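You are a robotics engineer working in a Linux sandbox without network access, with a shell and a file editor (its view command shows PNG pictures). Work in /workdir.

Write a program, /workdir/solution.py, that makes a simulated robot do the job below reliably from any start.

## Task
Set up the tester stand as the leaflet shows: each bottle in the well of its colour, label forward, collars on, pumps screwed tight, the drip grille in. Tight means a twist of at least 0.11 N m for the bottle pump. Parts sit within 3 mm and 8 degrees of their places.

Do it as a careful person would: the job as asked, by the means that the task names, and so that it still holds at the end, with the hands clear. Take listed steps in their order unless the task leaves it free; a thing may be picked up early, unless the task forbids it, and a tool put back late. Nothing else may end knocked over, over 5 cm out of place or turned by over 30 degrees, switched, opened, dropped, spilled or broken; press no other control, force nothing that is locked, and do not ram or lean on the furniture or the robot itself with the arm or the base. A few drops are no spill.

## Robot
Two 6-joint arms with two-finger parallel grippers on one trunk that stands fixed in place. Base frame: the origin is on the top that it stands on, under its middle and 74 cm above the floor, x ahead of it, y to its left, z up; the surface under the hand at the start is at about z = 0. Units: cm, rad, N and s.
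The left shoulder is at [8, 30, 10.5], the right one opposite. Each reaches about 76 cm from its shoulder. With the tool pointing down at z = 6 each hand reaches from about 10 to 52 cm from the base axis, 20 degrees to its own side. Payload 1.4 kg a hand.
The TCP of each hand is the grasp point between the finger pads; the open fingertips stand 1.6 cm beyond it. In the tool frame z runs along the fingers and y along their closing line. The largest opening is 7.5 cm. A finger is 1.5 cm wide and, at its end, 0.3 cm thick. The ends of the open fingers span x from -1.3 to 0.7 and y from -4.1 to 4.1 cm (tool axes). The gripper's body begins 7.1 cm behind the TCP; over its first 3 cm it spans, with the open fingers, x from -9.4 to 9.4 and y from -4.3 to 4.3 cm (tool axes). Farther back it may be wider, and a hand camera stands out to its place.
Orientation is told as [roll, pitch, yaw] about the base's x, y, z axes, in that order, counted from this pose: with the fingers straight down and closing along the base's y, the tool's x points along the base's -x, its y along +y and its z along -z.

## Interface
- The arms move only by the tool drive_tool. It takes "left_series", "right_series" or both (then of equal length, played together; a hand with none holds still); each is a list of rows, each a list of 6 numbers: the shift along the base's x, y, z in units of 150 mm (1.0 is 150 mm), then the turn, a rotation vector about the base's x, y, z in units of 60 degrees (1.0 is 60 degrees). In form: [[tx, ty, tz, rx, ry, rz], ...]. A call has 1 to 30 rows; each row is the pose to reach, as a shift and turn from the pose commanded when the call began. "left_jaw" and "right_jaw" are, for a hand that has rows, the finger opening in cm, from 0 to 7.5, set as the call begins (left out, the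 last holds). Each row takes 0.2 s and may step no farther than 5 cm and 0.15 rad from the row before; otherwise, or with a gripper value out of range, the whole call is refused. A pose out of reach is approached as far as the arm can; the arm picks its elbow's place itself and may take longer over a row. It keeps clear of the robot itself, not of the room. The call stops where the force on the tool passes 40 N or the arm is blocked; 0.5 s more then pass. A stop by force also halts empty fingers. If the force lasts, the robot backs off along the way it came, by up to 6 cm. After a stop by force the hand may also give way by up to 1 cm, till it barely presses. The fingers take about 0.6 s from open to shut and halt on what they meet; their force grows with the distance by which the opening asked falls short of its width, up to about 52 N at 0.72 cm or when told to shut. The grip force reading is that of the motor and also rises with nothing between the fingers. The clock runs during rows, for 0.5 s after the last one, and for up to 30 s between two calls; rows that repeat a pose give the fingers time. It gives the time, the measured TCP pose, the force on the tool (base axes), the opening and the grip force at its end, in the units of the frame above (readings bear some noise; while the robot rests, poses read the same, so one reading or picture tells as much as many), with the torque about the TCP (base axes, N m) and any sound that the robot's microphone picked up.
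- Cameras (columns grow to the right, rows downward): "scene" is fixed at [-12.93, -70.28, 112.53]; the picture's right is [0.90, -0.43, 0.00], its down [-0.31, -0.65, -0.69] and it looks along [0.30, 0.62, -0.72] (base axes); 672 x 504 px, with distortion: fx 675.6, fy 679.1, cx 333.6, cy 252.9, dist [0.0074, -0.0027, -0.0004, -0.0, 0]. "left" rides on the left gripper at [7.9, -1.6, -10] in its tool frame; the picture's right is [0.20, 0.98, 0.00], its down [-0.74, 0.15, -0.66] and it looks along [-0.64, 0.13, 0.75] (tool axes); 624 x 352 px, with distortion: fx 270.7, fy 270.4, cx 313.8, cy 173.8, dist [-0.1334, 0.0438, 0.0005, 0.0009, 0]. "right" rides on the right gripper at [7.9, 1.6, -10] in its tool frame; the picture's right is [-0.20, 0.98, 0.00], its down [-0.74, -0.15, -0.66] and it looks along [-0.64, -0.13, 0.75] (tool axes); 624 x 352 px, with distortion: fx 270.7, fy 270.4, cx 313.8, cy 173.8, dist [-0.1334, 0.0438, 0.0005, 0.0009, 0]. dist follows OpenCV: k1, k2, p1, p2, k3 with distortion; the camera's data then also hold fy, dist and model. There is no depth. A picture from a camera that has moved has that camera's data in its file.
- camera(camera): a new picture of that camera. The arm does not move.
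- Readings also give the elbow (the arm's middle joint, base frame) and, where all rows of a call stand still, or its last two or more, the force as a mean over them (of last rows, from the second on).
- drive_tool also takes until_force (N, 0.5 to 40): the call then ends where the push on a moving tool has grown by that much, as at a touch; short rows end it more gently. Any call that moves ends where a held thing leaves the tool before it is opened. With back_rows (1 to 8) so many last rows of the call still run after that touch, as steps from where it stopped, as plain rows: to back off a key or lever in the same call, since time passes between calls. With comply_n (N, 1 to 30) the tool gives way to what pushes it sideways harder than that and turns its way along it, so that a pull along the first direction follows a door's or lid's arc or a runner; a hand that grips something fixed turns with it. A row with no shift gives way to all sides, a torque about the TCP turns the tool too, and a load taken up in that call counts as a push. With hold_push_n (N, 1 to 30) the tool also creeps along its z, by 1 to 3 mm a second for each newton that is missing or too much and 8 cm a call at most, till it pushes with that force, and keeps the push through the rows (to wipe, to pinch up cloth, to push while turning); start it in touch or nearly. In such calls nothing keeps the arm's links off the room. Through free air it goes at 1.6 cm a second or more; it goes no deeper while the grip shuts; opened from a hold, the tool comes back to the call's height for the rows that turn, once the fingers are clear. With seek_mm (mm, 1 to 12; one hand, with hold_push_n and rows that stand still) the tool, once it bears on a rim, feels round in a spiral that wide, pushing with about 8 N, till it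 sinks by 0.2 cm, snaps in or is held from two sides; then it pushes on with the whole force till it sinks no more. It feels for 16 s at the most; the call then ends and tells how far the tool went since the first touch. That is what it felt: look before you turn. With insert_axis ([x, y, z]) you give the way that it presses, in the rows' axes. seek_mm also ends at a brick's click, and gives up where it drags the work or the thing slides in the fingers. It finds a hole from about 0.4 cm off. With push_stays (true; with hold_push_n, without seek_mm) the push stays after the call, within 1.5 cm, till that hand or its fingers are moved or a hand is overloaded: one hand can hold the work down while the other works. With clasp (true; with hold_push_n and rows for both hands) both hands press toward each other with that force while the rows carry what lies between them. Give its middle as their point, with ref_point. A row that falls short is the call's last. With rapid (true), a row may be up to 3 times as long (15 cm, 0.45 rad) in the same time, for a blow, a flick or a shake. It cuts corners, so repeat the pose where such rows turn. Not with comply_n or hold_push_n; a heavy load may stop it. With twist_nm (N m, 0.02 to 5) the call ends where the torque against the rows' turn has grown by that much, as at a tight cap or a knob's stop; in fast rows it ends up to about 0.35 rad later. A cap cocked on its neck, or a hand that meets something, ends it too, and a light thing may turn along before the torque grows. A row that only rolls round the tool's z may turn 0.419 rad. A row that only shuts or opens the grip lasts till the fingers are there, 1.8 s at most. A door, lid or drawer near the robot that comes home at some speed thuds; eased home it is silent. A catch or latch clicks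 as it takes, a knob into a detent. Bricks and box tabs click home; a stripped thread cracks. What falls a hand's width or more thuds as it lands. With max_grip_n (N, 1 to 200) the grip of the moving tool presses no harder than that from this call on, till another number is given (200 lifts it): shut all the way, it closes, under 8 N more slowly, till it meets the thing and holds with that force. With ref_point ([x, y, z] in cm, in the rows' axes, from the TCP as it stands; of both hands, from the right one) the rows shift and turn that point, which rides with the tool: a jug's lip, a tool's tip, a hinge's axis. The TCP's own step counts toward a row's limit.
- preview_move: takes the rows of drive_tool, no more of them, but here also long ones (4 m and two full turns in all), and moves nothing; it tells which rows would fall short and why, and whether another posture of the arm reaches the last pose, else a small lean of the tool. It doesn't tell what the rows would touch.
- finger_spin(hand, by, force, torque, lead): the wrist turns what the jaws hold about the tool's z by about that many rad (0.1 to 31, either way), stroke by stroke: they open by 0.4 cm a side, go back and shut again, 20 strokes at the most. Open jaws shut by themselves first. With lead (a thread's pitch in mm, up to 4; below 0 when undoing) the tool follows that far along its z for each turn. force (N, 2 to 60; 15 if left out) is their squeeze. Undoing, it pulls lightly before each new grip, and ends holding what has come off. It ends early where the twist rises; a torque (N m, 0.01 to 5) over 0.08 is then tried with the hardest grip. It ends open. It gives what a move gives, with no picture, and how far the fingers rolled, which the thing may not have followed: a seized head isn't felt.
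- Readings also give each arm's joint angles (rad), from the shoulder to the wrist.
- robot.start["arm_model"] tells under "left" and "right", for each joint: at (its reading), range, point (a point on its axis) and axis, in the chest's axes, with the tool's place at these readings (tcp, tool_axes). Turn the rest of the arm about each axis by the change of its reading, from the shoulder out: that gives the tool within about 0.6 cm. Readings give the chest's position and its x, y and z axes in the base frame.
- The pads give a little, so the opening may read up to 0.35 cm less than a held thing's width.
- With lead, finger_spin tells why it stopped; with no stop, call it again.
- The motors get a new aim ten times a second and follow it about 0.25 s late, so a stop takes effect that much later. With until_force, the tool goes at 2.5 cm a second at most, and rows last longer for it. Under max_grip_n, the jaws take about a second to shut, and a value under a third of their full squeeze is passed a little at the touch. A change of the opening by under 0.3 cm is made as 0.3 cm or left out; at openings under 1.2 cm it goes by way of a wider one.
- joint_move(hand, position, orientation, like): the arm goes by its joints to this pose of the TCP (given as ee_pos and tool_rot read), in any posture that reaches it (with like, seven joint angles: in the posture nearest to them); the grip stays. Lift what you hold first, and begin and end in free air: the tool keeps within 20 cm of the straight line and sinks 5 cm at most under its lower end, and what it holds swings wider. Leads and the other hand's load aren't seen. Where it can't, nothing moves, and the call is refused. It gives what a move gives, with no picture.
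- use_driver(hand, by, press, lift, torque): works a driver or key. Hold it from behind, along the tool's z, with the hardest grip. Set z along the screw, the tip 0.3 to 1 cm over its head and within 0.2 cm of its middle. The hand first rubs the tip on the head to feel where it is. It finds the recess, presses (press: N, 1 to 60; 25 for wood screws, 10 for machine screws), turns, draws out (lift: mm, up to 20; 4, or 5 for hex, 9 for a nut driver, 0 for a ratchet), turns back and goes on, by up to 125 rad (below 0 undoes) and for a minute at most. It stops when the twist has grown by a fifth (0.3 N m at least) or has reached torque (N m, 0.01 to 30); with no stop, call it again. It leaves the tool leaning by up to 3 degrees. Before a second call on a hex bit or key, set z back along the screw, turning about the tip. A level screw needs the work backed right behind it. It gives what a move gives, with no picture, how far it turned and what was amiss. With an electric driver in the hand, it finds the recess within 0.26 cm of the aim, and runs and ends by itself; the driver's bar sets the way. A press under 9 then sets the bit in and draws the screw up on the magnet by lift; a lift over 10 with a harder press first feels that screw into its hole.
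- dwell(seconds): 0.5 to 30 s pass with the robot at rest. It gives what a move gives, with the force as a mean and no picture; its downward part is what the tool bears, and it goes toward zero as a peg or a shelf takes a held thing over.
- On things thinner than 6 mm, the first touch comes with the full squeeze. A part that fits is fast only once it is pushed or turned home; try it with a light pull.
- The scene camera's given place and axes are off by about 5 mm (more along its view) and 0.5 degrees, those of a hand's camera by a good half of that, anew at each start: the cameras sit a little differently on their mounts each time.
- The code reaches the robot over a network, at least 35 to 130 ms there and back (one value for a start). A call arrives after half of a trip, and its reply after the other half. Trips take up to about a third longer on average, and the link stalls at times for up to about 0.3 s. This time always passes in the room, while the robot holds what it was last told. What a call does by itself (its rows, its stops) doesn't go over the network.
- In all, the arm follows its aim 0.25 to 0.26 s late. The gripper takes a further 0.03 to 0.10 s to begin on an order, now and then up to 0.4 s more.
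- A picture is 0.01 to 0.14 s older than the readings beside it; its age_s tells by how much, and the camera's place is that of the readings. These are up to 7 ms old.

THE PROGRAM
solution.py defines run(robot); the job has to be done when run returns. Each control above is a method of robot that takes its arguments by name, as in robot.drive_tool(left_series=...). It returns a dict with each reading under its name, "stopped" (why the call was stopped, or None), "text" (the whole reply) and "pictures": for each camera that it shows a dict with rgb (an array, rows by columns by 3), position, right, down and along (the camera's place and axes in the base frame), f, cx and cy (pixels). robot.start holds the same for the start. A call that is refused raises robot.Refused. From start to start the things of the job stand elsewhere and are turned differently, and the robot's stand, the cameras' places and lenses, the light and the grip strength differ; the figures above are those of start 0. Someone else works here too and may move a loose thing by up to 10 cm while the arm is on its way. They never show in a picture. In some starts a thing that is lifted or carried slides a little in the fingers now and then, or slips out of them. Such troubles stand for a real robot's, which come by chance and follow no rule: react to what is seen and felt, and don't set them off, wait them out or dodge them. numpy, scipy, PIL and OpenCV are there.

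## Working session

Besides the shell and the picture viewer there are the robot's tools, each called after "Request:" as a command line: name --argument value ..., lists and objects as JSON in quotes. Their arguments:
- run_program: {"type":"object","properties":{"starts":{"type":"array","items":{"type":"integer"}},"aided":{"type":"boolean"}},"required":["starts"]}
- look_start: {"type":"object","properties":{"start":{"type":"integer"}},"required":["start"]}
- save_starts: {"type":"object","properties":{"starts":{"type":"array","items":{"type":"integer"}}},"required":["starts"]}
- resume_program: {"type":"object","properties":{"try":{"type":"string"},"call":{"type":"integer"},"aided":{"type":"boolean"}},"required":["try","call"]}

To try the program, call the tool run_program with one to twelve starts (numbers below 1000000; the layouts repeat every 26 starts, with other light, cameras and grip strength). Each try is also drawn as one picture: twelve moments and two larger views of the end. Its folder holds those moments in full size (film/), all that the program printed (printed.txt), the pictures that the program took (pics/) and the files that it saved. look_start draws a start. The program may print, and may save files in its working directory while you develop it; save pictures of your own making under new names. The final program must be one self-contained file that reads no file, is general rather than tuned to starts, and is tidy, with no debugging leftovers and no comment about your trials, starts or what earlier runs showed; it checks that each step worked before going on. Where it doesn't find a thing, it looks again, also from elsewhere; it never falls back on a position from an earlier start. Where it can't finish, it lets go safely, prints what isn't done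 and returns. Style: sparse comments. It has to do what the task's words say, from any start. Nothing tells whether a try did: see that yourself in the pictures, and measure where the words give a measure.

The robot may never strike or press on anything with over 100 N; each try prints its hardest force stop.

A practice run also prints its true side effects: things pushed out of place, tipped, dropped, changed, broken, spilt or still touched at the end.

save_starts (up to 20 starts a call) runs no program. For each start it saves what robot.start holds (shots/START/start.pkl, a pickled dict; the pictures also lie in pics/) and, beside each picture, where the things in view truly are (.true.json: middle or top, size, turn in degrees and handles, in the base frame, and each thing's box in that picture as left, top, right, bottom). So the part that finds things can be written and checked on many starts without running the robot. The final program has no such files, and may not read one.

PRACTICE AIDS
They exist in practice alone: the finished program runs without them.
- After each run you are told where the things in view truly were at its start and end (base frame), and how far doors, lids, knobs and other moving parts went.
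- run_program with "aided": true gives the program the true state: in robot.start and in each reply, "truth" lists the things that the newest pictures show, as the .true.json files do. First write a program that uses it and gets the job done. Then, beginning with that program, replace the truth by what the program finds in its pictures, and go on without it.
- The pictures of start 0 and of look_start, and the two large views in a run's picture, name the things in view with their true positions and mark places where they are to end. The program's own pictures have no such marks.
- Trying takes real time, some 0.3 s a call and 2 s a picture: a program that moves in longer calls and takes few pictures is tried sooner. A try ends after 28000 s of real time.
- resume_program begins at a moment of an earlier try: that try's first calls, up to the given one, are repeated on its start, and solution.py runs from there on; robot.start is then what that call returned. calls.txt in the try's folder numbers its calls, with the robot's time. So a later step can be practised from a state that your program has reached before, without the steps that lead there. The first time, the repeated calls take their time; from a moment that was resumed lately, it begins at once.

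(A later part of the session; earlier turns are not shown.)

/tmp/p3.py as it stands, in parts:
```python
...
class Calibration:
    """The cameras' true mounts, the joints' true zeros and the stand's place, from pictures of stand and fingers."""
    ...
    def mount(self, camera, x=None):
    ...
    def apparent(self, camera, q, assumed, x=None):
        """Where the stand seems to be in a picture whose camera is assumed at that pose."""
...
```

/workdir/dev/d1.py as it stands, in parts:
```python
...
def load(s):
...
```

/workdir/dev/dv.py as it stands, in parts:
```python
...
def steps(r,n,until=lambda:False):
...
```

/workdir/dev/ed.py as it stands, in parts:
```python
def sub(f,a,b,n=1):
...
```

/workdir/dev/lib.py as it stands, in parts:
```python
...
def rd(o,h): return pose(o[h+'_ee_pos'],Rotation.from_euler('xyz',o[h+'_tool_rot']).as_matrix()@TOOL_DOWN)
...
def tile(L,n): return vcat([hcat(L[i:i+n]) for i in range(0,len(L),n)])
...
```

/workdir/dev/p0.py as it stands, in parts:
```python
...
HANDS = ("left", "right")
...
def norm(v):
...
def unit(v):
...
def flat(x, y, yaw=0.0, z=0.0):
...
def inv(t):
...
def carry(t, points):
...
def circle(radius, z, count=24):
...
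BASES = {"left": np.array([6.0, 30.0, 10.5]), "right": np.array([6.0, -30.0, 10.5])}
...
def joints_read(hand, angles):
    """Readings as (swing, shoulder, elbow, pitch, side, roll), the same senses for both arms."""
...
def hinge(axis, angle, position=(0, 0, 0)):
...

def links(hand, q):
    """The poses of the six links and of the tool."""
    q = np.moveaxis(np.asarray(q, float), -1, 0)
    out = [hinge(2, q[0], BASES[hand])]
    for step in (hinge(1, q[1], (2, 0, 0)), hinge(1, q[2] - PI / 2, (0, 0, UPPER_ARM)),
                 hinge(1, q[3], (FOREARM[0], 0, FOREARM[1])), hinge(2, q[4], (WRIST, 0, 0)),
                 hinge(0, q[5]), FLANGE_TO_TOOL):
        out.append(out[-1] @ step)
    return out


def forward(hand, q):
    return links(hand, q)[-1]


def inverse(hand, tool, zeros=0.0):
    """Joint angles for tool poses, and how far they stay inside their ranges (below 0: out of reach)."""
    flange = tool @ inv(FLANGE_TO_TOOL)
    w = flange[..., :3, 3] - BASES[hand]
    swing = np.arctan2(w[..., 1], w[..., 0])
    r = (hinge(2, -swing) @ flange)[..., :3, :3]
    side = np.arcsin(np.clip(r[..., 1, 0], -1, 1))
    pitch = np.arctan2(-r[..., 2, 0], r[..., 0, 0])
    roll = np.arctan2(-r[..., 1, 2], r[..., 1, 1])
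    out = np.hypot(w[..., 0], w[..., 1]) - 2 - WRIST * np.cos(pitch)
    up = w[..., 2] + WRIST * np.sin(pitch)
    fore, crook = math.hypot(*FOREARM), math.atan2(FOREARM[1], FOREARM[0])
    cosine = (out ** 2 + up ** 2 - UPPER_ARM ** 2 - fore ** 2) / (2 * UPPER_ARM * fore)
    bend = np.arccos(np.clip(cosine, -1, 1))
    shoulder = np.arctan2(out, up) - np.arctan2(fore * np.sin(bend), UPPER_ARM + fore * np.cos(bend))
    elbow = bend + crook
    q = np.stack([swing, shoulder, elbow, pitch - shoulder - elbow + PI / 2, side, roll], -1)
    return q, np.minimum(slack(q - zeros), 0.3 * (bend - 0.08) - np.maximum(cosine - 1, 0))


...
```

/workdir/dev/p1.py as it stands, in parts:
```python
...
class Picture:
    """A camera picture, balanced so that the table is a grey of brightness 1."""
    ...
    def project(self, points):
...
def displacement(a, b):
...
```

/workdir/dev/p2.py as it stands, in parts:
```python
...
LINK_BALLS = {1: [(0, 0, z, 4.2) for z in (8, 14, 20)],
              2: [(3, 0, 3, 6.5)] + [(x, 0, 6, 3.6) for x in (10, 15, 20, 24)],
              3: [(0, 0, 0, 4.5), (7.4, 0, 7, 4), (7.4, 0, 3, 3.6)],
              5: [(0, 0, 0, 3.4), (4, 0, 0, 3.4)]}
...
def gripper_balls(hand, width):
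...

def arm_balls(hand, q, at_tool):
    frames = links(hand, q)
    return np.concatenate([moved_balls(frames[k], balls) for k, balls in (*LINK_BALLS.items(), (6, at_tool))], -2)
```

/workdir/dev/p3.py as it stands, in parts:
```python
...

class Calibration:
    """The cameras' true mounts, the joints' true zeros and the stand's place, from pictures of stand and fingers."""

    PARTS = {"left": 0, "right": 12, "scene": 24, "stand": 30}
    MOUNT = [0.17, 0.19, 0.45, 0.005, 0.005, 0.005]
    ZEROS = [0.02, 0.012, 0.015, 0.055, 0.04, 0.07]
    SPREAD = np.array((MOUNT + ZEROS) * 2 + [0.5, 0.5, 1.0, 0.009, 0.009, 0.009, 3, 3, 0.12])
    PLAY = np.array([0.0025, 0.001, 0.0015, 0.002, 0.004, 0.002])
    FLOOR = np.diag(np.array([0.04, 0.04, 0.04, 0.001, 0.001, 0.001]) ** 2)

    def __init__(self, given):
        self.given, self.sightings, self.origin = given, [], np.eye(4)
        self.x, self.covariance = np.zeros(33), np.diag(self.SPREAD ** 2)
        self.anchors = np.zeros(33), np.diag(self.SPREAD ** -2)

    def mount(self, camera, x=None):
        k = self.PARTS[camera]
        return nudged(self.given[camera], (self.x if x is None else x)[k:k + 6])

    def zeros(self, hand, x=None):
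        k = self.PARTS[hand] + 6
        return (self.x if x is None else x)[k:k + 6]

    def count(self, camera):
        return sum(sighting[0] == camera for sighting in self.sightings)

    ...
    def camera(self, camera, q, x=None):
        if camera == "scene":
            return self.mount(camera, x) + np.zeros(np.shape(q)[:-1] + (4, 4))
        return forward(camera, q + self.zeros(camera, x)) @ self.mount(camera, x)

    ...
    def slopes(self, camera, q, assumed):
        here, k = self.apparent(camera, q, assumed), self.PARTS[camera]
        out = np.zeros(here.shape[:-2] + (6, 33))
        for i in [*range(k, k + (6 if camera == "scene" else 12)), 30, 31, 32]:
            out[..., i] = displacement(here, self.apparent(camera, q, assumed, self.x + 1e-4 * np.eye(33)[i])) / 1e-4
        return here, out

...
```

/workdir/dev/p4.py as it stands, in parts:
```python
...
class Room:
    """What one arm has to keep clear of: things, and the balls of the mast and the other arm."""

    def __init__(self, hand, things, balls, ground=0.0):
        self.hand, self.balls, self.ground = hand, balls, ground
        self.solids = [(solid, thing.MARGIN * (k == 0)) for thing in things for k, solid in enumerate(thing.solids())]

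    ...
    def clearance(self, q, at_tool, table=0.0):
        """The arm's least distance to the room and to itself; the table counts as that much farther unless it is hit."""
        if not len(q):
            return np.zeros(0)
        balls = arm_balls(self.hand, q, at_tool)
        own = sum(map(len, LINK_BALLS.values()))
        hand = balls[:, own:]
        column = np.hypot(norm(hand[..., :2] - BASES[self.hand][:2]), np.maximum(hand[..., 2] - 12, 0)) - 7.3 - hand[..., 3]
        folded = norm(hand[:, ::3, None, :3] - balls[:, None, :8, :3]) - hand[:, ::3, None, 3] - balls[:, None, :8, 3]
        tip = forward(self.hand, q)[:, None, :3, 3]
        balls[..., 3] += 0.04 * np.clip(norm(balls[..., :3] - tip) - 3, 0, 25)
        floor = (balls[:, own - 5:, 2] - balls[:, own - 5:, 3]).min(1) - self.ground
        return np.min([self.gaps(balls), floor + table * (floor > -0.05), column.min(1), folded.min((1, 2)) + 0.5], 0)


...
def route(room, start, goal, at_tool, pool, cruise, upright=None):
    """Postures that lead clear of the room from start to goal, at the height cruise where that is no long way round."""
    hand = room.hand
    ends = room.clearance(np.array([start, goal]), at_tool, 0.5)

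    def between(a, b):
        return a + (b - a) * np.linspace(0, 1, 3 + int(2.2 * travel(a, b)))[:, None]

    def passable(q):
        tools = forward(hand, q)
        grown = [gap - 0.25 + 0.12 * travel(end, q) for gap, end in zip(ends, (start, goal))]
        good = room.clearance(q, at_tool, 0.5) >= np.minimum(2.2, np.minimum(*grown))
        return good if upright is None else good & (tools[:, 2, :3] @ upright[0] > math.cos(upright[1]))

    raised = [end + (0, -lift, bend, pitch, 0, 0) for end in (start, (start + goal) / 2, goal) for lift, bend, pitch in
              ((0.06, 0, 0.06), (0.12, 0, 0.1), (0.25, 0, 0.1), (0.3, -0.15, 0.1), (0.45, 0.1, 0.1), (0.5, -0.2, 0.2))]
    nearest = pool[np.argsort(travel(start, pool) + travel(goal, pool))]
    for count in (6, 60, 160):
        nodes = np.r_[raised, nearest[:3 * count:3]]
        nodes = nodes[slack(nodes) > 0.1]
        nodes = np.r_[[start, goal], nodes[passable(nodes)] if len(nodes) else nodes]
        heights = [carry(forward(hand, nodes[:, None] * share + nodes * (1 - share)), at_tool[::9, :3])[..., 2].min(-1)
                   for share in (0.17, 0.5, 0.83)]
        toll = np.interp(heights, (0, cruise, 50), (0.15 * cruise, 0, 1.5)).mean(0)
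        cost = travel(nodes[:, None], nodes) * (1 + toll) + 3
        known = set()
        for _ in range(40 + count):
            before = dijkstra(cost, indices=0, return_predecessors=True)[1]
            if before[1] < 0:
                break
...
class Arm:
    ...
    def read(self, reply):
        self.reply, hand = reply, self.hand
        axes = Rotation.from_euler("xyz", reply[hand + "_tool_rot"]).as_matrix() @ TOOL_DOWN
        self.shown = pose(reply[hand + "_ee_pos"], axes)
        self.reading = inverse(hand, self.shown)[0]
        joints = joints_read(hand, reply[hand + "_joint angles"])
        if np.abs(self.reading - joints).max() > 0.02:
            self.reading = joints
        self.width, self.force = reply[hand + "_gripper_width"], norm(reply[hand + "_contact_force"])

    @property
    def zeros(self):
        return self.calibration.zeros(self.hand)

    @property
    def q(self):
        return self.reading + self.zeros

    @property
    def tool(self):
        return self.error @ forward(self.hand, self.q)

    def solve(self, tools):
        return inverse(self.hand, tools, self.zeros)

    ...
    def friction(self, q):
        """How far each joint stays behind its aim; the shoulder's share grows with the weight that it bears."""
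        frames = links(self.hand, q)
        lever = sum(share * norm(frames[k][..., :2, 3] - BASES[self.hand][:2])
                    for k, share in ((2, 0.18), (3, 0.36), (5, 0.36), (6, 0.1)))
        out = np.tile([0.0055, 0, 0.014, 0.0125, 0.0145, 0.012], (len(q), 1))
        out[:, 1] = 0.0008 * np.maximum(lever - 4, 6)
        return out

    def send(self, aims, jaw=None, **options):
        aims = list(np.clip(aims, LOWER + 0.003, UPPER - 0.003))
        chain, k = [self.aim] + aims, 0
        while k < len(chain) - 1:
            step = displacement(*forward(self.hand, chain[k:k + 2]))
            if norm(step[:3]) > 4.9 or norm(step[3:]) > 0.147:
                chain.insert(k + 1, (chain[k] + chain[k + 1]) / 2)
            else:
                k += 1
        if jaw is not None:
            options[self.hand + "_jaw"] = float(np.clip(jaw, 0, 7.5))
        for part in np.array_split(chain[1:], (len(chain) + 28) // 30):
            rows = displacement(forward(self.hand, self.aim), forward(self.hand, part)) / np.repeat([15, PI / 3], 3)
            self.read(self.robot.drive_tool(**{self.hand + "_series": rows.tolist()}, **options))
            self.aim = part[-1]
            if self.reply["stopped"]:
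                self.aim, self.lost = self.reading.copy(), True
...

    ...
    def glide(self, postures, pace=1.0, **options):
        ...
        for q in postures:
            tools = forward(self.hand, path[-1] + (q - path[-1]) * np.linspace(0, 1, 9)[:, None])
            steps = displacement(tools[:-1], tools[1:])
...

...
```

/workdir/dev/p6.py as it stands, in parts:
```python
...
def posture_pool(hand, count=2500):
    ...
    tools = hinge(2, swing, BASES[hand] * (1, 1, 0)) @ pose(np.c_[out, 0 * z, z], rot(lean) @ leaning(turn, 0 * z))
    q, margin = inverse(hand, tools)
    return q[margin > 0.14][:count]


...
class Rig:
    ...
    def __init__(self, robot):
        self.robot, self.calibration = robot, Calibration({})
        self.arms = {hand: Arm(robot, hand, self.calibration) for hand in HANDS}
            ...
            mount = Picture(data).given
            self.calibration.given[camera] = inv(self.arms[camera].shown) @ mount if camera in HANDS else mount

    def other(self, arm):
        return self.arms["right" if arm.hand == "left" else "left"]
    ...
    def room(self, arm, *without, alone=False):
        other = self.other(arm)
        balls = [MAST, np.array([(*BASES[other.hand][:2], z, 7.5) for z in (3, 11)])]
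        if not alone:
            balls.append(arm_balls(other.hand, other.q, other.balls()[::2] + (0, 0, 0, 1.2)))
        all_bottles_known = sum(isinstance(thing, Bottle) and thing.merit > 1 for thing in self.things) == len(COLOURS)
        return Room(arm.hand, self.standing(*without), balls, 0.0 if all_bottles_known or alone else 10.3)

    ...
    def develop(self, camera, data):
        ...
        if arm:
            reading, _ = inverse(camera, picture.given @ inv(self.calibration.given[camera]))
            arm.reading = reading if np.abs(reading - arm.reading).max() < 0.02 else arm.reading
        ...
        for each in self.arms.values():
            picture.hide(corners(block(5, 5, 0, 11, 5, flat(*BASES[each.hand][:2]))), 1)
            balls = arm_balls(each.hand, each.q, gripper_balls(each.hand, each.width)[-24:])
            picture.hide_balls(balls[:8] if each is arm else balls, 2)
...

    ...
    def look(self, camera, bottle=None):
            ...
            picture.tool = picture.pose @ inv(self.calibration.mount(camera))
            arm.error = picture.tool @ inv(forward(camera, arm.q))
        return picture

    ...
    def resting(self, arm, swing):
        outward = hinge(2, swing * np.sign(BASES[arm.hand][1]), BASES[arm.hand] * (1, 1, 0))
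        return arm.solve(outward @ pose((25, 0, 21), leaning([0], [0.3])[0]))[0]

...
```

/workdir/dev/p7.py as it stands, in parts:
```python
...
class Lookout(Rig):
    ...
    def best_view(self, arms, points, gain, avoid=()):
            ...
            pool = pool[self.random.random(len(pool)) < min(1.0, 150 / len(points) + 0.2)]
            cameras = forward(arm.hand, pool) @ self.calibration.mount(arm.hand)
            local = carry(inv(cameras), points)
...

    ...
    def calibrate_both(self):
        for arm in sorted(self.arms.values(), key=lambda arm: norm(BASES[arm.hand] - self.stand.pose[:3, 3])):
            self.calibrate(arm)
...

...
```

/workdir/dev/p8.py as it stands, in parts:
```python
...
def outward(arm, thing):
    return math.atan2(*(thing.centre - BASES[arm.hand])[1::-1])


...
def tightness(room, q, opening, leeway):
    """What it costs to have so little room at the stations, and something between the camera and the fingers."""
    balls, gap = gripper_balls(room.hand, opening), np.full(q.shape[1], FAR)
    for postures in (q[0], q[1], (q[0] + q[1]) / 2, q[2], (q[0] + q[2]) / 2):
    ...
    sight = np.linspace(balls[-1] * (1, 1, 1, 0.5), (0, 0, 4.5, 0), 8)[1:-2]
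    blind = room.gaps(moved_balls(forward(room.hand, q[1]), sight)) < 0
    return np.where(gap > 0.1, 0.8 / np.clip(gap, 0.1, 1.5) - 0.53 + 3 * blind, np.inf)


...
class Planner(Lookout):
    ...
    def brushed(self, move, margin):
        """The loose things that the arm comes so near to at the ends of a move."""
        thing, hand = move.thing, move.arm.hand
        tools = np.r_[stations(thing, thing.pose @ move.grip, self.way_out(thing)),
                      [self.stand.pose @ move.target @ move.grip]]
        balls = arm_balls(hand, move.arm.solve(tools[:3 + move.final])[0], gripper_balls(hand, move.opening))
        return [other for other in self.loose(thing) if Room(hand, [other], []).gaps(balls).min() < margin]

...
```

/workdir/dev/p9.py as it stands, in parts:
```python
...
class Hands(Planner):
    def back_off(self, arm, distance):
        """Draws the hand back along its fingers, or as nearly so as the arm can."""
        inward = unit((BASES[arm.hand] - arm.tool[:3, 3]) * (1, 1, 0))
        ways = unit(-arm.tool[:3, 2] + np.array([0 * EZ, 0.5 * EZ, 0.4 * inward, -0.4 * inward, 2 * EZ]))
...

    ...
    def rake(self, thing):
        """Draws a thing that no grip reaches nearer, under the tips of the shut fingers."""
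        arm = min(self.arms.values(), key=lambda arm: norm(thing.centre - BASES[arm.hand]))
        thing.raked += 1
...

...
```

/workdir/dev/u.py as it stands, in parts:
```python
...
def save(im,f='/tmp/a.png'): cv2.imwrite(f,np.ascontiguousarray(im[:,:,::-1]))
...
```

```bash
cd /workdir/dev; cat pb.py; cat dv.py; cat e7.py; cat smoke.py; cat lib.py
```

```text
# ---------------------------------------------------------------- the job

ORDER = Grille, Bottle, Collar, Pump
COUNTS = {Grille: 1, Bottle: 4, Collar: 4, Pump: 4}
PATIENCE = 24


class Job(Fitter):
    subject = None

    def bottle_under(self, place):
        return min(self.seated(Bottle), key=lambda bottle: norm((bottle.pose - place)[:2, 3]))

    def seats(self, thing):
        """The thing's places in the finished stand that are still empty."""
        if isinstance(thing, Grille):
            places = hinge(2, np.array([0, PI]), Stand.TROUGH)
        elif isinstance(thing, Bottle):
            places = pose(Stand.WELLS[[self.stand.colours.index(thing.colour)]])
        else:
            taken = [point(inv(self.stand.pose), other.centre) for other in self.seated(type(thing))]
            height = Pump.REST if isinstance(thing, Pump) else Bottle.SHOULDER
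            places = np.concatenate([hinge(2, np.arange(24) * PI / 12, well + height * EZ)
                                     for well in Stand.WELLS if all(abs(other[0] - well[0]) > 3 for other in taken)])
        return self.stand.pose @ places

    def due(self):
        """The kind of thing that the leaflet wants next."""
        return next((kind for kind in ORDER if len(self.seated(kind)) < COUNTS[kind]), None)

    def move_for(self, thing):
        return self.plan(thing, self.seats(thing), aside=not (thing.ready and isinstance(thing, self.due())))

    def in_the_way(self, thing):
        """The loose things that hinder the move that there would be without them."""
        everything, others = self.things, self.loose(thing)
        self.things = [other for other in everything if other not in others]
        try:
            move = self.move_for(thing)
        finally:
            self.things = everything
        places = np.r_[[thing.pose], self.seats(thing)[::6] if isinstance(thing, self.due()) else [thing.pose]]
        thing.hindered = True
        near = [other for other in others if self.gaps(thing, places, [other]).min() < 0.4]
        return near + (self.brushed(move, 1.5) if move else [])

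    def choose(self):
        """The cheapest move for a thing that is due, else for a thing that is in its way."""
        things = [thing for thing in self.loose() if isinstance(thing, self.due()) and thing.sure]
        tried, cramped = list(things), []
        while things:
            moves = sorted(filter(None, map(self.move_for, things)), key=lambda move: move.cost)
            for move in moves:
                if not (move.thing.stuck and self.brushed(move, 0.8)):
                    return move
            cramped += moves
            hindering = [other for thing in things for other in self.in_the_way(thing)]
            things = [other for other in self.loose(*tried) if other.sure and other in hindering]
            tried += things
        if cramped:
            return cramped[0]
        for thing in tried:
            thing.failures, thing.stuck = thing.failures + 1, thing.stuck + 1
            if thing.stuck % 3 == 0:
                thing.tried = []
                self.doubt(thing)
        return None

    def in_seat(self, thing, picture):
        """Whether the picture shows the thing in the seat that its pose names, and where it is; None if it isn't seen."""
        seat, covers = thing.pose, self.covers(thing)
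        starts = [align_grille(picture, seat) if isinstance(thing, Grille) else seat]
        if not isinstance(thing, Grille):
            starts += [nudged(seat, np.r_[0, 0, thing.GATES[-1].entry, tilt]) for tilt in circle(0.15, 0, 4)]
        fits = [fit_thing(thing, picture, [start], (0.4, 0.4, 0.5, 0.1, 0.1, 0.1), 0.6, covers, start) for start in starts]
        fit = max(fits, key=lambda fit: fit.support * (1.15 if fit is fits[0] else 1))
        marks = thing.skin[thing.skin[:, 2] >= 0]
        off = carry(fit.pose, marks) - carry(levelled(seat, fit.pose) if isinstance(thing, (Collar, Pump)) else seat, marks)
        if fit.quality < thing.FAINT or fit.support < 6:
            return None, seat
        return bool(np.abs(off[:, 2]).max() < thing.PROUD and norm(off[:, :2].mean(0)) < thing.ASTRAY), fit.pose

    def confirm(self, thing, picture=None):
        """Tells whether the thing is in its seat, looking from elsewhere too in doubt; else notes where it is."""
        bottle = self.bottle_under(thing.pose) if isinstance(thing, (Collar, Pump)) else None
        marks = carry(thing.pose, thing.skin[thing.skin[:, 2] >= 0][::3] * 1.2) + 0.4 * EZ
        thing.seated, visited, found = True, [], []
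        for _ in range(3):
            if picture is None:
                arm, q = self.best_view(self.arms.values(), marks, lambda scales, _: np.minimum(scales, 14) ** 2, visited)
                visited.append(q)
                self.go(arm, q, 7.5)
                picture = self.look(arm.hand, bottle)
            seated, place = self.in_seat(thing, picture)
            if seated and isinstance(thing, Pump):
                turn = spout_turn(picture, place, set(self.of_kind(Pump)) - {thing})
                thing.pose = levelled(thing.pose, place @ flat(0, 0, turn))
            if seated:
                return True
            picture = None
            found += [place] * (seated is not None)
            if len(found) == 2:
                break
        if found:
            thing.pose, thing.seated = found[-1], False
        else:
            self.doubt(thing)
        return False

    def deliver(self, thing):
        move = self.move_for(thing) if self.holder(thing).setbacks < 3 else None
        move = move or self.plan(thing, self.seats(thing), aside=True)
        if not move:
            raise Trouble(f"there is no place for the {thing} as it is held")
        on_bottle = move.final and isinstance(thing, (Collar, Pump))
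        bottle = self.bottle_under(self.stand.pose @ move.target) if on_bottle else None
        picture = self.put(move, bottle)
        if not move.final:
            if thing not in self.notice(picture) or not thing.ready:
                self.doubt(thing)
        elif not self.confirm(thing, picture):
            raise Trouble(f"the {thing} is not in its seat")

    def undone(self):
        counts = {f"{kind.__name__.lower()}(s) not in place": COUNTS[kind] - len(self.seated(kind)) for kind in ORDER}
        counts["pump(s) not tight"] = sum(not pump.tight for pump in self.seated(Pump))
        return {what: count for what, count in counts.items() if count}

    def step(self):
        """Puts down the thing that is held, or screws down a pump, or takes the next thing."""
        self.subject = next((arm.load for arm in self.arms.values() if arm.load), None)
        if self.subject:
            return self.deliver(self.subject)
        self.subject = next((pump for pump in self.seated(Pump) if not pump.tight), None)
        if self.subject:
            return self.screw(self.subject, self.bottle_under(self.subject.pose))
        due = self.due()
        if any(kind in (Bottle, due) for kind, _ in self.missing()):
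            self.park_both()
            self.notice(self.look("scene"))
            self.search(Bottle, due, pictures=6)
        move = self.choose()
        if move:
            self.subject = move.thing
            return self.pick(move)
        self.subject = next((t for t in self.loose() if isinstance(t, due) and t.sure and t.remote), None)
        if self.subject:
            return self.rake(self.subject)
        self.look_again()
        raise Trouble(f"no {due.__name__.lower()} can be taken")

    def park_both(self):
        for arm in sorted(self.arms.values(), key=lambda arm: arm.parked):
            self.park(arm)

    def look_again(self):
        """Looks for what is missing, in the empty seats too; where no picture is clear, the likeliest find counts."""
        kind = self.due()
        for thing in self.things:
            thing.merit *= 1 if thing.sure else 0.4
        self.search(*ORDER, pictures=8)
        for thing in sorted(self.of_kind(kind), key=lambda thing: -thing.merit):
            thing.sure = thing.sure or (thing.merit > 2.5 and (kind, thing.colour) in self.missing())
        for colour in [colour for other, colour in self.missing() if other is kind]:
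            for place in self.seats(kind(np.eye(4), colour))[::24]:
                thing = kind(place, colour)
                if (kind, colour) in self.missing() and self.confirm(thing):
                    thing.sure, thing.merit = True, 10.0
                    self.things.append(thing)

    def regain(self, arm):
        """The load has slipped: what still hangs in the fingers is to be put down near by, what is gone looked for."""
        thing, pads = arm.load, point(arm.tool, PADS)
        if arm.width < 0.6 or (isinstance(thing, Bottle) and pads[2] < Bottle.MOUTH + 1):
            thing.pose = flat(*pads[:2]) @ thing.rests()[0]
            self.doubt(thing)
            return self.release(arm, 7.5)
        if isinstance(thing, Bottle) and arm.width < 2.5:
            arm.grip = arm.seized = inv(arm.tool) @ flat(*pads[:2], yaw_of(arm.tool @ arm.grip), pads[2] - 10.6)
        arm.span, arm.sharp, arm.setbacks = arm.width, 1.0, arm.setbacks + 3
        self.see_load(arm, self.look(arm.hand))

    def recover(self, trouble):
        """Takes note of what went wrong, and of what has left the fingers."""
        if self.subject:
            self.subject.failures += 1
            if self.subject.failures % 4 == 0 and self.subject in self.loose():
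                self.doubt(self.subject)
        for arm in self.arms.values():
            arm.setbacks += 1
            if arm.load and abs(arm.width - arm.span) > min(0.25, 0.5 * arm.span):
                self.regain(arm)
        if isinstance(trouble, HemmedIn):
            self.edge_away(trouble.arm)

    def attempt(self, action, tries=1):
        """Tells whether the action went through, at one of so many tries."""
        mishaps = Trouble, ValueError, self.robot.Refused
        for _ in range(tries):
            try:
                action()
                return True
            except mishaps as trouble:
                print(trouble)
                with contextlib.suppress(*mishaps):
                    self.recover(trouble)
        return False

    def work(self):
        """Goes on step by step for as long as the job gets nearer to its end."""
        fewest, patience = math.inf, PATIENCE
        while self.undone() and patience:
            self.attempt(self.step)
            left = sum(self.undone().values()) + COUNTS[Pump] - len(self.seated(Pump))
            fewest, patience = min(left, fewest), PATIENCE if left < fewest else patience - 1

    def review(self):
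        """The grille is the one part that nothing holds down."""
        for grille in self.seated(Grille):
            self.confirm(grille)

    def finish(self):
        """Puts down what is still held and takes both hands clear."""
        for arm in self.arms.values():
            if arm.load:
                arm.setbacks += 3
                self.deliver(arm.load)
        self.park_both()


def run(robot):
    job = Job(robot)
    if job.attempt(job.get_bearings, 2) and job.attempt(job.calibrate_both, 4):
        job.attempt(lambda: job.search(*ORDER), 3)
        job.work()
        if not job.undone():
            job.attempt(job.review, 2)
            job.work()
        job.attempt(job.finish, 10)
    for what, count in job.undone().items():
        print(f"Not done: {count} {what}")
    if not job.undone():
        print("The tester stand is set up.")
import pickle as _pk, time as _time, traceback as _tb
np.set_printoptions(precision=3,suppress=True,linewidth=170)
LOG=[]; RIG=[]
def rel(T,G):
    d=step_between(G,T); return '(%.2f %.2f %.2f|%.1f %.1f %.1f)'%(*d[:3],*(d[3:]/DEG))
def snap(r): return [(type(t).__name__,t.colour,t.pose.copy(),t.sure,t.seated,float(t.merit)) for t in [r.stand]+r.fixtures+r.things if t]
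class Proxy:
    def __init__(s,robot): s._r=robot; s.start=robot.start; s.Refused=robot.Refused; s.n=0; s.t=0; s.calls=[]; s.truth=None
    def __getattr__(s,k):
        f=getattr(s._r,k)
        def g(**kw):
            if LOG and 'things' not in LOG[-1] and RIG: LOG[-1]['things']=snap(RIG[0])
            o=f(**kw); s.n+=1; s.t=o.get('time',s.t); s.truth=o.get('truth',getattr(s,'truth',None))
            s.calls.append((s.n,k,{a:b for a,b in kw.items() if 'series' not in a},{a:b for a,b in o.items() if a not in('pictures','truth','arm_model')},{h:a.aim.copy() for h,a in RIG[0].arms.items()} if RIG else None))
            return o
        return g
_look=Rig.look
def _lk(self,camera,*a):
    if not RIG: RIG.append(self)
    n=len(self.calibration.sightings); p=_look(self,camera,*a)
    LOG.append(dict(n=self.robot.n,cam=camera,pose=p.pose.copy(),tool=p.tool,q=p.q,width=p.width,hidden=np.packbits(p.hidden>.5),stand=len(self.calibration.sightings)>n,x=self.calibration.x.copy(),truth=self.robot.truth,grip={h:a.grip.copy() for h,a in self.arms.items() if a.load}))
    return p
Rig.look=_lk
def say(*a): print('#%d'%RIG[0].robot.n if RIG else '#',*a)
def dump():
    if LOG and RIG: LOG[-1].setdefault('things',snap(RIG[0]))
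    _pk.dump(dict(pics=LOG,calls=RIG[0].robot.calls if RIG else []),open('log.pkl','wb'))
def save_state(r,name):
    def plain(o): return {k:v for k,v in o.__dict__.items() if k not in('calibration','robot','skin','load','reply','tried')}
    _pk.dump(dict(n=r.robot.n,cal=plain(r.calibration),arms={h:plain(a) for h,a in r.arms.items()},things=[(type(t).__name__,plain(t)) for t in [r.stand]+r.fixtures+r.things],
      blanks={h:{k:v for k,v in b.__dict__.items() if k in('hidden','pose','focal','centre','dist')} for h,b in r.blanks.items()},cells=r.cells,scanned=r.scanned,bare=r.bare),open(name,'wb'))
def load_state(r,path):
    d=_pk.load(open(path,'rb')); r.calibration.__dict__.update(d['cal']); r.robot.n=d['n']; r.cells,r.scanned=d['cells'],d['scanned']; RIG.append(r); r.bare=d.get("bare",0.)
    for h,a in r.arms.items(): a.__dict__.update(d['arms'][h])
    for h,b in d['blanks'].items(): r.blanks[h]=Picture.__new__(Picture); r.blanks[h].__dict__.update(b)
    L=[]
    for k,v in d['things']: t=globals()[k](v['pose']); t.__dict__.update(v); L.append(t)
    r.stand,r.fixtures,r.things=L[0],L[1:4],L[4:]
def extra(a): return [l for l in a.reply['text'].split('\n') if not l.startswith(('left','right','time','chest'))]
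def wrapm(cls,name,pre=None,post=None):
    f=getattr(cls,name)
    def g(self,*a,**k):
        c=pre(self,*a,**k) if pre else None
        o=f(self,*a,**k)
        if post: post(self,o,c,*a,**k)
        return o
    setattr(cls,name,g)
def desc(m): return '%s %s cost %.1f lean %.0f open %.1f %s'%(m.thing,m.arm.hand,m.cost,math.asin(np.clip(-m.grip[2,0],-1,1))/DEG,m.opening,'FINAL' if m.final else 'spot %s'%m.target[:2,3].round())
wrapm(Hands,'pick',lambda s,m:say('PICK',desc(m),m.thing.pose[:3,3].round(),'t %.0f'%s.robot.t),lambda s,o,c,m:say('  held w %.2f q %.2f'%(m.arm.width,m.arm.sharp),rel(inv(m.arm.grip),m.grip)))
wrapm(Hands,'put',lambda s,m,b:say('PUT',desc(m),'t %.0f'%s.robot.t))
wrapm(Rig,'see_load',lambda s,a,p:a.grip,lambda s,o,g,a,p:(not o or norm(step_between(g,a.grip)*(1,1,1,9,9,9))>.45) and say('  load',o,'q %.2f'%a.sharp,rel(a.grip,g)))
wrapm(Hands,'hover',None,lambda s,o,c,a,t,b,h,w:say('  hover',rel(a.tool@a.grip,shifted(o,h*EZ)),'S' if LOG[-1]['stand'] else '','err',rel(a.tool,forward(a.hand,a.q))))
wrapm(Hands,'sink',None,lambda s,o,c,a,seat,h:say('  sink %.1f'%h,o,rel(a.tool@a.grip,seat),a.reply[a.hand+'_contact_force']))
wrapm(Job,'in_seat',None,lambda s,o,c,t,p:say('  SEAT',t,o[0],rel(o[1],t.pose)))
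wrapm(Job,'work',lambda s:(say('work',s.robot.t,[(k.__name__,c) for k,c in s.missing()]),s.__dict__.get('saved') or save_state(s,'s0.pkl'),setattr(s,'saved',1)))
wrapm(Lookout,'doubt',lambda s,t:say('  doubt',t,t.pose[:3,3].round()))
wrapm(Job,'recover',lambda s,e:say('TROUBLE',str(e)[:110],'' if isinstance(e,Trouble) else 'CRASH '+_tb.format_exc()[-700:]))
def steps(r,n,until=lambda:False):
    bad=0
    for _ in range(n):
        if until() or not r.undone() or bad>5: break
        try: r.step()
        except Trouble as e: r.recover(e); bad+=1
def tp(r,p):
    T=[t for t in (r.robot.truth or []) if 'pump' in t['name']]
    if not T: return ''
    t=min(T,key=lambda t:norm(np.array(t['centre'])-p.centre)); return 'TRUE %s yaw %s tilt %s'%(t['centre'],t['yaw'],t['tilt'])
wrapm(Fitter,'turn_pump',None,lambda s,o,c,a,p,b,t,k:say('  turn',a.hand[0],'%.0f'%(t/DEG),k.twist,o,'wound %.0f'%(p.wound/DEG),'seen %.0f'%(wrap(yaw_of(p.pose)+PI/2)/DEG),tp(s,p)))
wrapm(Hands,'rake',lambda s,t:say('RAKE',t,t.centre.round(1),'t %.0f'%s.robot.t))
import sys as _sys, io as _io
_run=run
def run(robot):
    out=_sys.stdout; _sys.stdout=buf=_io.StringIO(); t0=_time.time(); c0=_time.process_time(); p=Proxy(robot)
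    try: _run(p)
    except Exception: print('CRASH',_tb.format_exc()[-900:])
    _sys.stdout=out; s=buf.getvalue(); open('out.txt','w').write(s)
    print(s.strip().split('\n')[-1][:200],'troubles',s.count('TROUBLE'),'crash',s.count('CRASH'),'t %d wall %d cpu %d'%(p.t,_time.time()-t0,_time.process_time()-c0))
    dump()
from lib import *
import sys,traceback
class Ref(Exception): pass
class R:
    Refused=Ref
    def __init__(s,st): s.start=st; s.n=0
    def drive_tool(s,**k):
        s.n+=1
        if s.n>int(sys.argv[2]): raise SystemExit('enough')
        return dict(s.start,stopped=None)
    def camera(s,camera): return dict(s.start,stopped=None)
st=pickle.load(open(f'../shots/{sys.argv[1]}/start.pkl','rb'))
j=Job(R(st)); j.get_bearings(); print(j.stand.pose[:3,3],yaw_of(j.stand.pose)/DEG,j.fixtures[0].pose[:3,3],[(str(t),t.sure) for t in j.things])
j.calibrate_both()
from u import *
import glob,time
for _f in sorted(glob.glob('/workdir/dev/p[0-9a-c].py')): exec(compile(open(_f).read(),_f,'exec'))
def rd(o,h): return pose(o[h+'_ee_pos'],Rotation.from_euler('xyz',o[h+'_tool_rot']).as_matrix()@TOOL_DOWN)
def overlay(pic,draw,T,im=None,k=1,box=(0,0),col=(255,0,0)):
    e=Edges(pic,inv(pic.pose)@T); draw(e)
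    for _,P,_,_ in e.parts:
        for p in e.pixels(P): cv2.circle(im,(int(round((p[0]-box[0])*k)),int(round((p[1]-box[1])*k))),1 if k>2.5 else 0,col,-1)
    return im
def crop(pic,P,r,k,items=(),gain=1.3,flip=True):
    c=pic.project([P])[0].round().astype(int); box=(c[0]-r,c[1]-r,c[0]+r,c[1]+r); im=zoom(pic.raw,box,k,0,gain)
    for d,T in items: overlay(pic,d,T,im,k,box)
    return im[::-1,::-1].copy() if flip and pic.raw.shape[0]==352 else im
def tile(L,n): return vcat([hcat(L[i:i+n]) for i in range(0,len(L),n)])
def unpack(d):
    p=Picture.__new__(Picture); p.__dict__.update(d); p.masks={}; return p
def shapefit(make,p0,insts,spread,steps=None,iters=4):
    """insts: list of [T, pics]"""
    K=list(p0); x=np.array([p0[k] for k in K],float)
    for it in range(iters):
        H=np.eye(len(K))/.3**2; g=np.zeros(len(K)); Q=[]
        for I in insts:
            draw=make(dict(zip(K,x))); f=Fit(draw,I[0],I[1],spread,(4,3,2,2) if it else (8,5,3,2)); I[0]=f.pose; Q.append(f.quality)
            Hn=np.zeros((len(K)+6,)*2); gn=np.zeros(len(K)+6)
            for pic in I[1]:
                def pts(xx,T):
                    e=Edges(pic,inv(pic.pose)@T); make(dict(zip(K,xx)))(e); return e
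                e=pts(x,I[0]); F=e.search(3)
                if not F: continue
                P,N,U,w=F; uv=e.pixels(P); r=np.sum((uv-U)*N,1); J=[]
                for k in range(len(K)):
                    e2=pts(x+.02*np.eye(len(K))[k],I[0]); P2=np.concatenate([a[1] for a in e2.parts]); N2=np.concatenate([a[2] for a in e2.parts]); u2=e2.pixels(P2)
                    j=(norm(P[:,None]-P2)+(N@N2.T<.9)*9).argmin(1); J.append(np.clip(np.sum((u2[j]-uv)*unit(N+N2[j]),1)/.02,-30,30)*(norm(P-P2[j])<.3))
                for k in range(6): J.append(np.sum((pic.project(carry(displaced(I[0],1e-3*np.eye(6)[k]),P))-uv)*N,1)/1e-3)
                J=np.array(J).T; W=w/(1+(r/.8)**2); Hn+=J.T@(J*W[:,None]); gn+=J.T@(W*r)
            n=len(K); Hn[n:,n:]+=np.diag(np.array(spread,float)**-2); A=Hn[:n,n:]@np.linalg.inv(Hn[n:,n:]); H+=Hn[:n,:n]-A@Hn[n:,:n]; g+=gn[:n]-A@gn[n:]
        x=x-np.linalg.solve(H,g)
    print({k:round(float(v),3) for k,v in zip(K,x)},'sd',np.sqrt(np.diag(np.linalg.inv(H))),'q',np.round(Q,2))
    return dict(zip(K,x))
def near_pics(P,c,n,h):
    L=[p for p in P if p.camera==h and p.shows(p.project(c+grid([-2,2],[-2,2],[0]))).all()]
    return sorted(L,key=lambda p:norm(p.pose[:3,3]-c))[:n]
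```

```bash
cd /workdir/dev; cat > /tmp/e.py <<'EOF'
from ed import *
# kinematics take the base
sub('p0.py','''def links(hand, q):
    """The poses of the six links and of the tool."""''','''def links(base, q):
    """The poses of the six links and of the tool."""''')
sub('p0.py','hinge(2, q[0], BASES[hand])','hinge(2, q[0], base)')
sub('p0.py','''def forward(hand, q):
    return links(hand, q)[-1]''','''def forward(base, q):
    return links(base, q)[-1]''')
sub('p0.py','def inverse(hand, tool, zeros=0.0):','def inverse(base, tool, zeros=0.0):')
sub('p0.py','w = flange[..., :3, 3] - BASES[hand]','w = flange[..., :3, 3] - base')
sub('p2.py','''def arm_balls(hand, q, at_tool):
    frames = links(hand, q)''','''def arm_balls(base, q, at_tool):
    frames = links(base, q)''')
between('p3.py','class Calibration:','    def mount(self','''class Calibration:
    """The cameras' true mounts, the arms' true zeros and bases, and the stand's place, from pictures."""

    PARTS = {"left": 0, "right": 15, "scene": 30, "stand": 36}
    MOUNT = [0.17, 0.19, 0.45, 0.005, 0.005, 0.005]
    ZEROS = [0.013, 0.011, 0.015, 0.06, 0.045, 0.065]
    BASE = [0.18, 0.18, 0.22]
    SPREAD = np.array((MOUNT + ZEROS + BASE) * 2 + [0.5, 0.5, 1.0, 0.009, 0.009, 0.009, 3, 3, 0.12])
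    PLAY = np.array([0.0025, 0.001, 0.0015, 0.002, 0.004, 0.002])
    FLOOR = np.diag(np.array([0.04, 0.04, 0.04, 0.001, 0.001, 0.001]) ** 2)

    def __init__(self):
        self.given, self.homes, self.sightings, self.origin = {}, {}, [], np.eye(4)
        self.x, self.covariance = 0 * self.SPREAD, np.diag(self.SPREAD ** 2)
        self.anchors = 0 * self.SPREAD, np.diag(self.SPREAD ** -2)

''')
sub('p3.py','''    def count(self, camera):''','''    def base(self, hand, x=None):
        """Whatever the zeros are, the tool starts near the place that is read: the base is off by the difference."""
        k, home = self.PARTS[hand] + 12, self.homes[hand]
        read, true = forward(BASES[hand], [home, home + self.zeros(hand, x)])[:, :3, 3]
        return BASES[hand] + read - true + (self.x if x is None else x)[k:k + 3]

    def count(self, camera):''')
sub('p3.py','[30:])','[-3:])')
sub('p3.py','return forward(camera, q + self.zeros(camera, x)) @','return forward(self.base(camera, x), q + self.zeros(camera, x)) @')
sub('p3.py','''        out = np.zeros(here.shape[:-2] + (6, 33))
        for i in [*range(k, k + (6 if camera == "scene" else 12)), 30, 31, 32]:
            out[..., i] = displacement(here, self.apparent(camera, q, assumed, self.x + 1e-4 * np.eye(33)[i])) / 1e-4''','''        out, steps = np.zeros(here.shape[:-2] + (6, len(self.x))), 1e-4 * np.eye(len(self.x))
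        for i in [*range(k, k + (6 if camera == "scene" else 15)), -3, -2, -1]:
            out[..., i] = displacement(here, self.apparent(camera, q, assumed, self.x + steps[i])) / 1e-4''')
sub('p4.py','''    def __init__(self, hand, things, balls, ground=0.0):
        self.hand, self.balls, self.ground = hand, balls, ground''','''    def __init__(self, arm, things, balls, ground=0.0):
        self.arm, self.balls, self.ground = arm, balls, ground''')
sub('p4.py','''        balls = arm_balls(self.hand, q, at_tool)
        own = sum(map(len, LINK_BALLS.values()))
        hand = balls[:, own:]
        column = np.hypot(norm(hand[..., :2] - BASES[self.hand][:2]), np.maximum(hand[..., 2] - 12, 0)) - 7.3 - hand[..., 3]''','''        base, own = self.arm.base, sum(map(len, LINK_BALLS.values()))
        balls = arm_balls(base, q, at_tool)
        hand = balls[:, own:]
        column = np.hypot(norm(hand[..., :2] - base[:2]), np.maximum(hand[..., 2] - 12, 0)) - 7.3 - hand[..., 3]''')
sub('p4.py','tip = forward(self.hand, q)','tip = forward(base, q)')
sub('p4.py','    hand = room.hand\n','    base = room.arm.base\n')
sub('p4.py','tools = forward(hand, q)','tools = forward(base, q)')
sub('p4.py','carry(forward(hand, nodes','carry(forward(base, nodes')
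sub('p4.py','self.reading = inverse(hand, self.shown)[0]','self.reading = inverse(BASES[hand], self.shown)[0]')
sub('p4.py','''    @property
    def q(self):''','''    @property
    def base(self):
        return self.calibration.base(self.hand)

    @property
    def q(self):''')
sub('p4.py','self.error @ forward(self.hand, self.q)','self.error @ forward(self.base, self.q)')
sub('p4.py','inverse(self.hand, tools, self.zeros)','inverse(self.base, tools, self.zeros)')
sub('p4.py','''        frames = links(self.hand, q)
        lever = sum(share * norm(frames[k][..., :2, 3] - BASES[self.hand][:2])
                    for k, share in ((2, 0.18), (3, 0.36), (5, 0.36), (6, 0.1)))''','''        frames = links(np.zeros(3), q)
        lever = sum(share * norm(frames[k][..., :2, 3]) for k, share in ((2, 0.18), (3, 0.36), (5, 0.36), (6, 0.1)))''')
sub('p4.py','''        chain, k = [self.aim] + aims, 0''','''        chain, k, base = [self.aim] + aims, 0, BASES[self.hand]''')
sub('p4.py','displacement(*forward(self.hand, chain[k:k + 2]))','displacement(*forward(base, chain[k:k + 2]))')
sub('p4.py','displacement(forward(self.hand, self.aim), forward(self.hand, part))','displacement(forward(base, self.aim), forward(base, part))')
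sub('p4.py','tools = forward(self.hand, path[-1]','tools = forward(self.base, path[-1]')
sub('p6.py','q, margin = inverse(hand, tools)','q, margin = inverse(BASES[hand], tools)')
sub('p6.py','''robot, Calibration({})''','robot, Calibration()')
sub('p6.py','''inv(self.arms[camera].shown) @ mount if camera in HANDS else mount
''','''inv(self.arms[camera].shown) @ mount if camera in HANDS else mount
        self.calibration.homes = {hand: arm.reading for hand, arm in self.arms.items()}
''')
sub('p6.py','(*BASES[other.hand][:2], z, 7.5)','(*other.base[:2], z, 7.5)')
sub('p6.py','arm_balls(other.hand, other.q','arm_balls(other.base, other.q')
sub('p6.py','return Room(arm.hand, self.standing','return Room(arm, self.standing')
sub('p6.py','inverse(camera, picture.given','inverse(BASES[camera], picture.given')
sub('p6.py','flat(*BASES[each.hand][:2])','flat(*each.base[:2])')
sub('p6.py','arm_balls(each.hand, each.q','arm_balls(each.base, each.q')
sub('p6.py','inv(forward(camera, arm.q))','inv(forward(arm.base, arm.q))')
sub('p6.py','hinge(2, swing * np.sign(BASES[arm.hand][1]), BASES[arm.hand] * (1, 1, 0))','hinge(2, swing * np.sign(arm.base[1]), arm.base * (1, 1, 0))')
sub('p7.py','forward(arm.hand, pool)','forward(arm.base, pool)')
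sub('p7.py','norm(BASES[arm.hand] - self.stand','norm(arm.base - self.stand')
sub('p8.py','(thing.centre - BASES[arm.hand])','(thing.centre - arm.base)')
sub('p8.py','gripper_balls(room.hand, opening)','gripper_balls(room.arm.hand, opening)')
sub('p8.py','forward(room.hand, q[1])','forward(room.arm.base, q[1])')
sub('p8.py','''        thing, hand = move.thing, move.arm.hand''','''        thing, arm = move.thing, move.arm''')
sub('p8.py','''arm_balls(hand, move.arm.solve(tools[:3 + move.final])[0], gripper_balls(hand, move.opening))''','''arm_balls(arm.base, arm.solve(tools[:3 + move.final])[0], gripper_balls(arm.hand, move.opening))''')
sub('p8.py','Room(hand, [other], [])','Room(None, [other], [])')
sub('p9.py','unit((BASES[arm.hand] - arm.tool','unit((arm.base - arm.tool')
sub('p9.py','norm(thing.centre - BASES[arm.hand])','norm(thing.centre - arm.base)')
sub('dv.py','forward(a.hand,a.q)','forward(a.base,a.q)')
EOF
PYTHONPATH=.:$PYTHONPATH python /tmp/e.py; grep -n "BASES\|forward(\|inverse(\|links(\|arm_balls(\|Room(" p[0-9a-c].py; cat ed.py; sed -n 1,22p p3.py
```

```text
p0.py:124:BASES = {"left": np.array([6.0, 30.0, 10.5]), "right": np.array([6.0, -30.0, 10.5])}
p0.py:146:def links(base, q):
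p0.py:157:def forward(base, q):
p0.py:158:    return links(base, q)[-1]
p0.py:161:def inverse(base, tool, zeros=0.0):
p2.py:134:        return self.top[2] < 5 and self.raked < 5 and min(norm((self.centre - base)[:2]) for base in BASES.values()) > 59
p2.py:433:def arm_balls(base, q, at_tool):
p2.py:434:    frames = links(base, q)
p3.py:32:        read, true = forward(BASES[hand], [home, home + self.zeros(hand, x)])[:, :3, 3]
p3.py:33:        return BASES[hand] + read - true + (self.x if x is None else x)[k:k + 3]
p3.py:44:        return forward(self.base(camera, x), q + self.zeros(camera, x)) @ self.mount(camera, x)
p4.py:50:        balls = arm_balls(base, q, at_tool)
p4.py:54:        tip = forward(base, q)[:, None, :3, 3]
p4.py:74:        tools = forward(base, q)
p4.py:86:        heights = [carry(forward(base, nodes[:, None] * share + nodes * (1 - share)), at_tool[::9, :3])[..., 2].min(-1)
p4.py:134:        self.reading = inverse(BASES[hand], self.shown)[0]
p4.py:154:        return self.error @ forward(self.base, self.q)
p4.py:157:        return inverse(self.base, tools, self.zeros)
p4.py:167:        frames = links(np.zeros(3), q)
p4.py:175:        chain, k, base = [self.aim] + aims, 0, BASES[self.hand]
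p4.py:177:            step = displacement(*forward(base, chain[k:k + 2]))
p4.py:185:            rows = displacement(forward(base, self.aim), forward(base, part)) / np.repeat([15, PI / 3], 3)
p4.py:217:            tools = forward(self.base, path[-1] + (q - path[-1]) * np.linspace(0, 1, 9)[:, None])
p6.py:11:    tools = hinge(2, swing, BASES[hand] * (1, 1, 0)) @ pose(np.c_[out, 0 * z, z], rot(lean) @ leaning(turn, 0 * z))
p6.py:12:    q, margin = inverse(BASES[hand], tools)
p6.py:79:        return Room(None, others, []).gaps(np.concatenate([points, 0 * points[..., :1]], -1))
p6.py:85:            balls.append(arm_balls(other.base, other.q, other.balls()[::2] + (0, 0, 0, 1.2)))
p6.py:87:        return Room(arm, self.standing(*without), balls, 0.0 if all_bottles_known or alone else 10.3)
p6.py:97:            reading, _ = inverse(BASES[camera], picture.given @ inv(self.calibration.given[camera]))
p6.py:107:            balls = arm_balls(each.base, each.q, gripper_balls(each.hand, each.width)[-24:])
p6.py:149:            arm.error = picture.tool @ inv(forward(arm.base, arm.q))
p7.py:28:        out = np.min([norm(points[:, :2] - base[:2]) for base in BASES.values()], 0)
p7.py:187:            cameras = forward(arm.base, pool) @ self.calibration.mount(arm.hand)
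p8.py:36:    blind = room.gaps(moved_balls(forward(room.arm.base, q[1]), sight)) < 0
p8.py:64:        out = np.array([norm(points[..., :2] - base[:2]) for base in (*BASES.values(), MAST[0])])
p8.py:89:        room, itself = self.room(arm, thing, alone=True), Room(None, [thing], [])
p8.py:141:        room, gaps = Room(None, self.loose(thing), []), np.zeros(len(grips.width))
p8.py:208:        inward = min(((base - thing.centre) * (1, 1, 0) for base in BASES.values()), key=norm)
p8.py:223:        balls = arm_balls(arm.base, arm.solve(tools[:3 + move.final])[0], gripper_balls(arm.hand, move.opening))
p8.py:224:        return [other for other in self.loose(thing) if Room(None, [other], []).gaps(balls).min() < margin]
def sub(f,a,b,n=1):
    s=open(f).read(); assert a in s,(f,a); open(f,'w').write(s.replace(a,b) if n==0 else s.replace(a,b,n))
def between(f,a,b,new):
    s=open(f).read(); i=s.index(a); j=s.index(b,i) if b else len(s); open(f,'w').write(s[:i]+new+s[j:])


# ---------------------------------------------------------------- calibration

class Calibration:
    """The cameras' true mounts, the arms' true zeros and bases, and the stand's place, from pictures."""

    PARTS = {"left": 0, "right": 15, "scene": 30, "stand": 36}
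    MOUNT = [0.17, 0.19, 0.45, 0.005, 0.005, 0.005]
    ZEROS = [0.013, 0.011, 0.015, 0.06, 0.045, 0.065]
    BASE = [0.18, 0.18, 0.22]
    SPREAD = np.array((MOUNT + ZEROS + BASE) * 2 + [0.5, 0.5, 1.0, 0.009, 0.009, 0.009, 3, 3, 0.12])
    PLAY = np.array([0.0025, 0.001, 0.0015, 0.002, 0.004, 0.002])
    FLOOR = np.diag(np.array([0.04, 0.04, 0.04, 0.001, 0.001, 0.001]) ** 2)

    def __init__(self):
        self.given, self.homes, self.sightings, self.origin = {}, {}, [], np.eye(4)
        self.x, self.covariance = 0 * self.SPREAD, np.diag(self.SPREAD ** 2)
        self.anchors = 0 * self.SPREAD, np.diag(self.SPREAD ** -2)

    def mount(self, camera, x=None):
        k = self.PARTS[camera]
```

```bash
cd /workdir/dev; ls ../shots | tr '\n' ' '; cat > /tmp/t.py <<'EOF'
from lib import *
np.set_printoptions(precision=3,suppress=True,linewidth=170)
for s in (25,0,3,7):
    st=pickle.load(open(f'../shots/{s}/start.pkl','rb'))
    for h in HANDS:
        print(s,h,inverse(BASES[h],rd(st,h))[0]-joints_read(h,st[h+'_joint angles']),joints_read(h,st[h+'_joint angles']),st[h+'_elbow'])
L=[]
for s in (25,0):
    st=pickle.load(open(f'../shots/{s}/start.pkl','rb'))
    p=Picture(st['pictures']['scene'],'scene'); p.pose=p.given; im=p.raw.copy()
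    for h in HANDS:
        for P in (circle(4,0,16),circle(4,6,16)):
            for uv in p.project(P+BASES[h]*(1,1,0)): cv2.circle(im,(int(uv[0]),int(uv[1])),1,(255,0,0),-1)
    L.append(im)
save(tile(L,2))
EOF
PYTHONPATH=. python /tmp/t.py
```

```text
0 1 10 1000 1001 1002 1003 1004 1005 1006 1007 1008 1009 1010 1011 1012 1013 1014 1015 1016 1017 1018 1019 1020 1021 1022 1023 1024 1025 1026 1027 1028 1029 1030 1031 1032 1033 1034 1035 1036 1037 1038 1039 1040 1041 1042 1043 1044 1045 1046 1047 1048 1049 1050 1051 1052 1053 1054 1055 1056 1057 1058 1059 1060 1061 1062 1063 1064 1065 1066 1067 1068 1069 1070 1071 1072 1073 1074 1075 1076 1077 11 12 13 14 15 16 17 18 19 2 20 21 22 23 24 25 3 39 4 5 51 6 7 8 9 Traceback (most recent call last):
  File "/tmp/t.py", line 1, in <module>
    from lib import *
  File "/workdir/dev/lib.py", line 1, in <module>
    from u import *
  File "/workdir/dev/u.py", line 1, in <module>
    import json, numpy as np, cv2, pickle
ModuleNotFoundError: No module named 'cv2'
```

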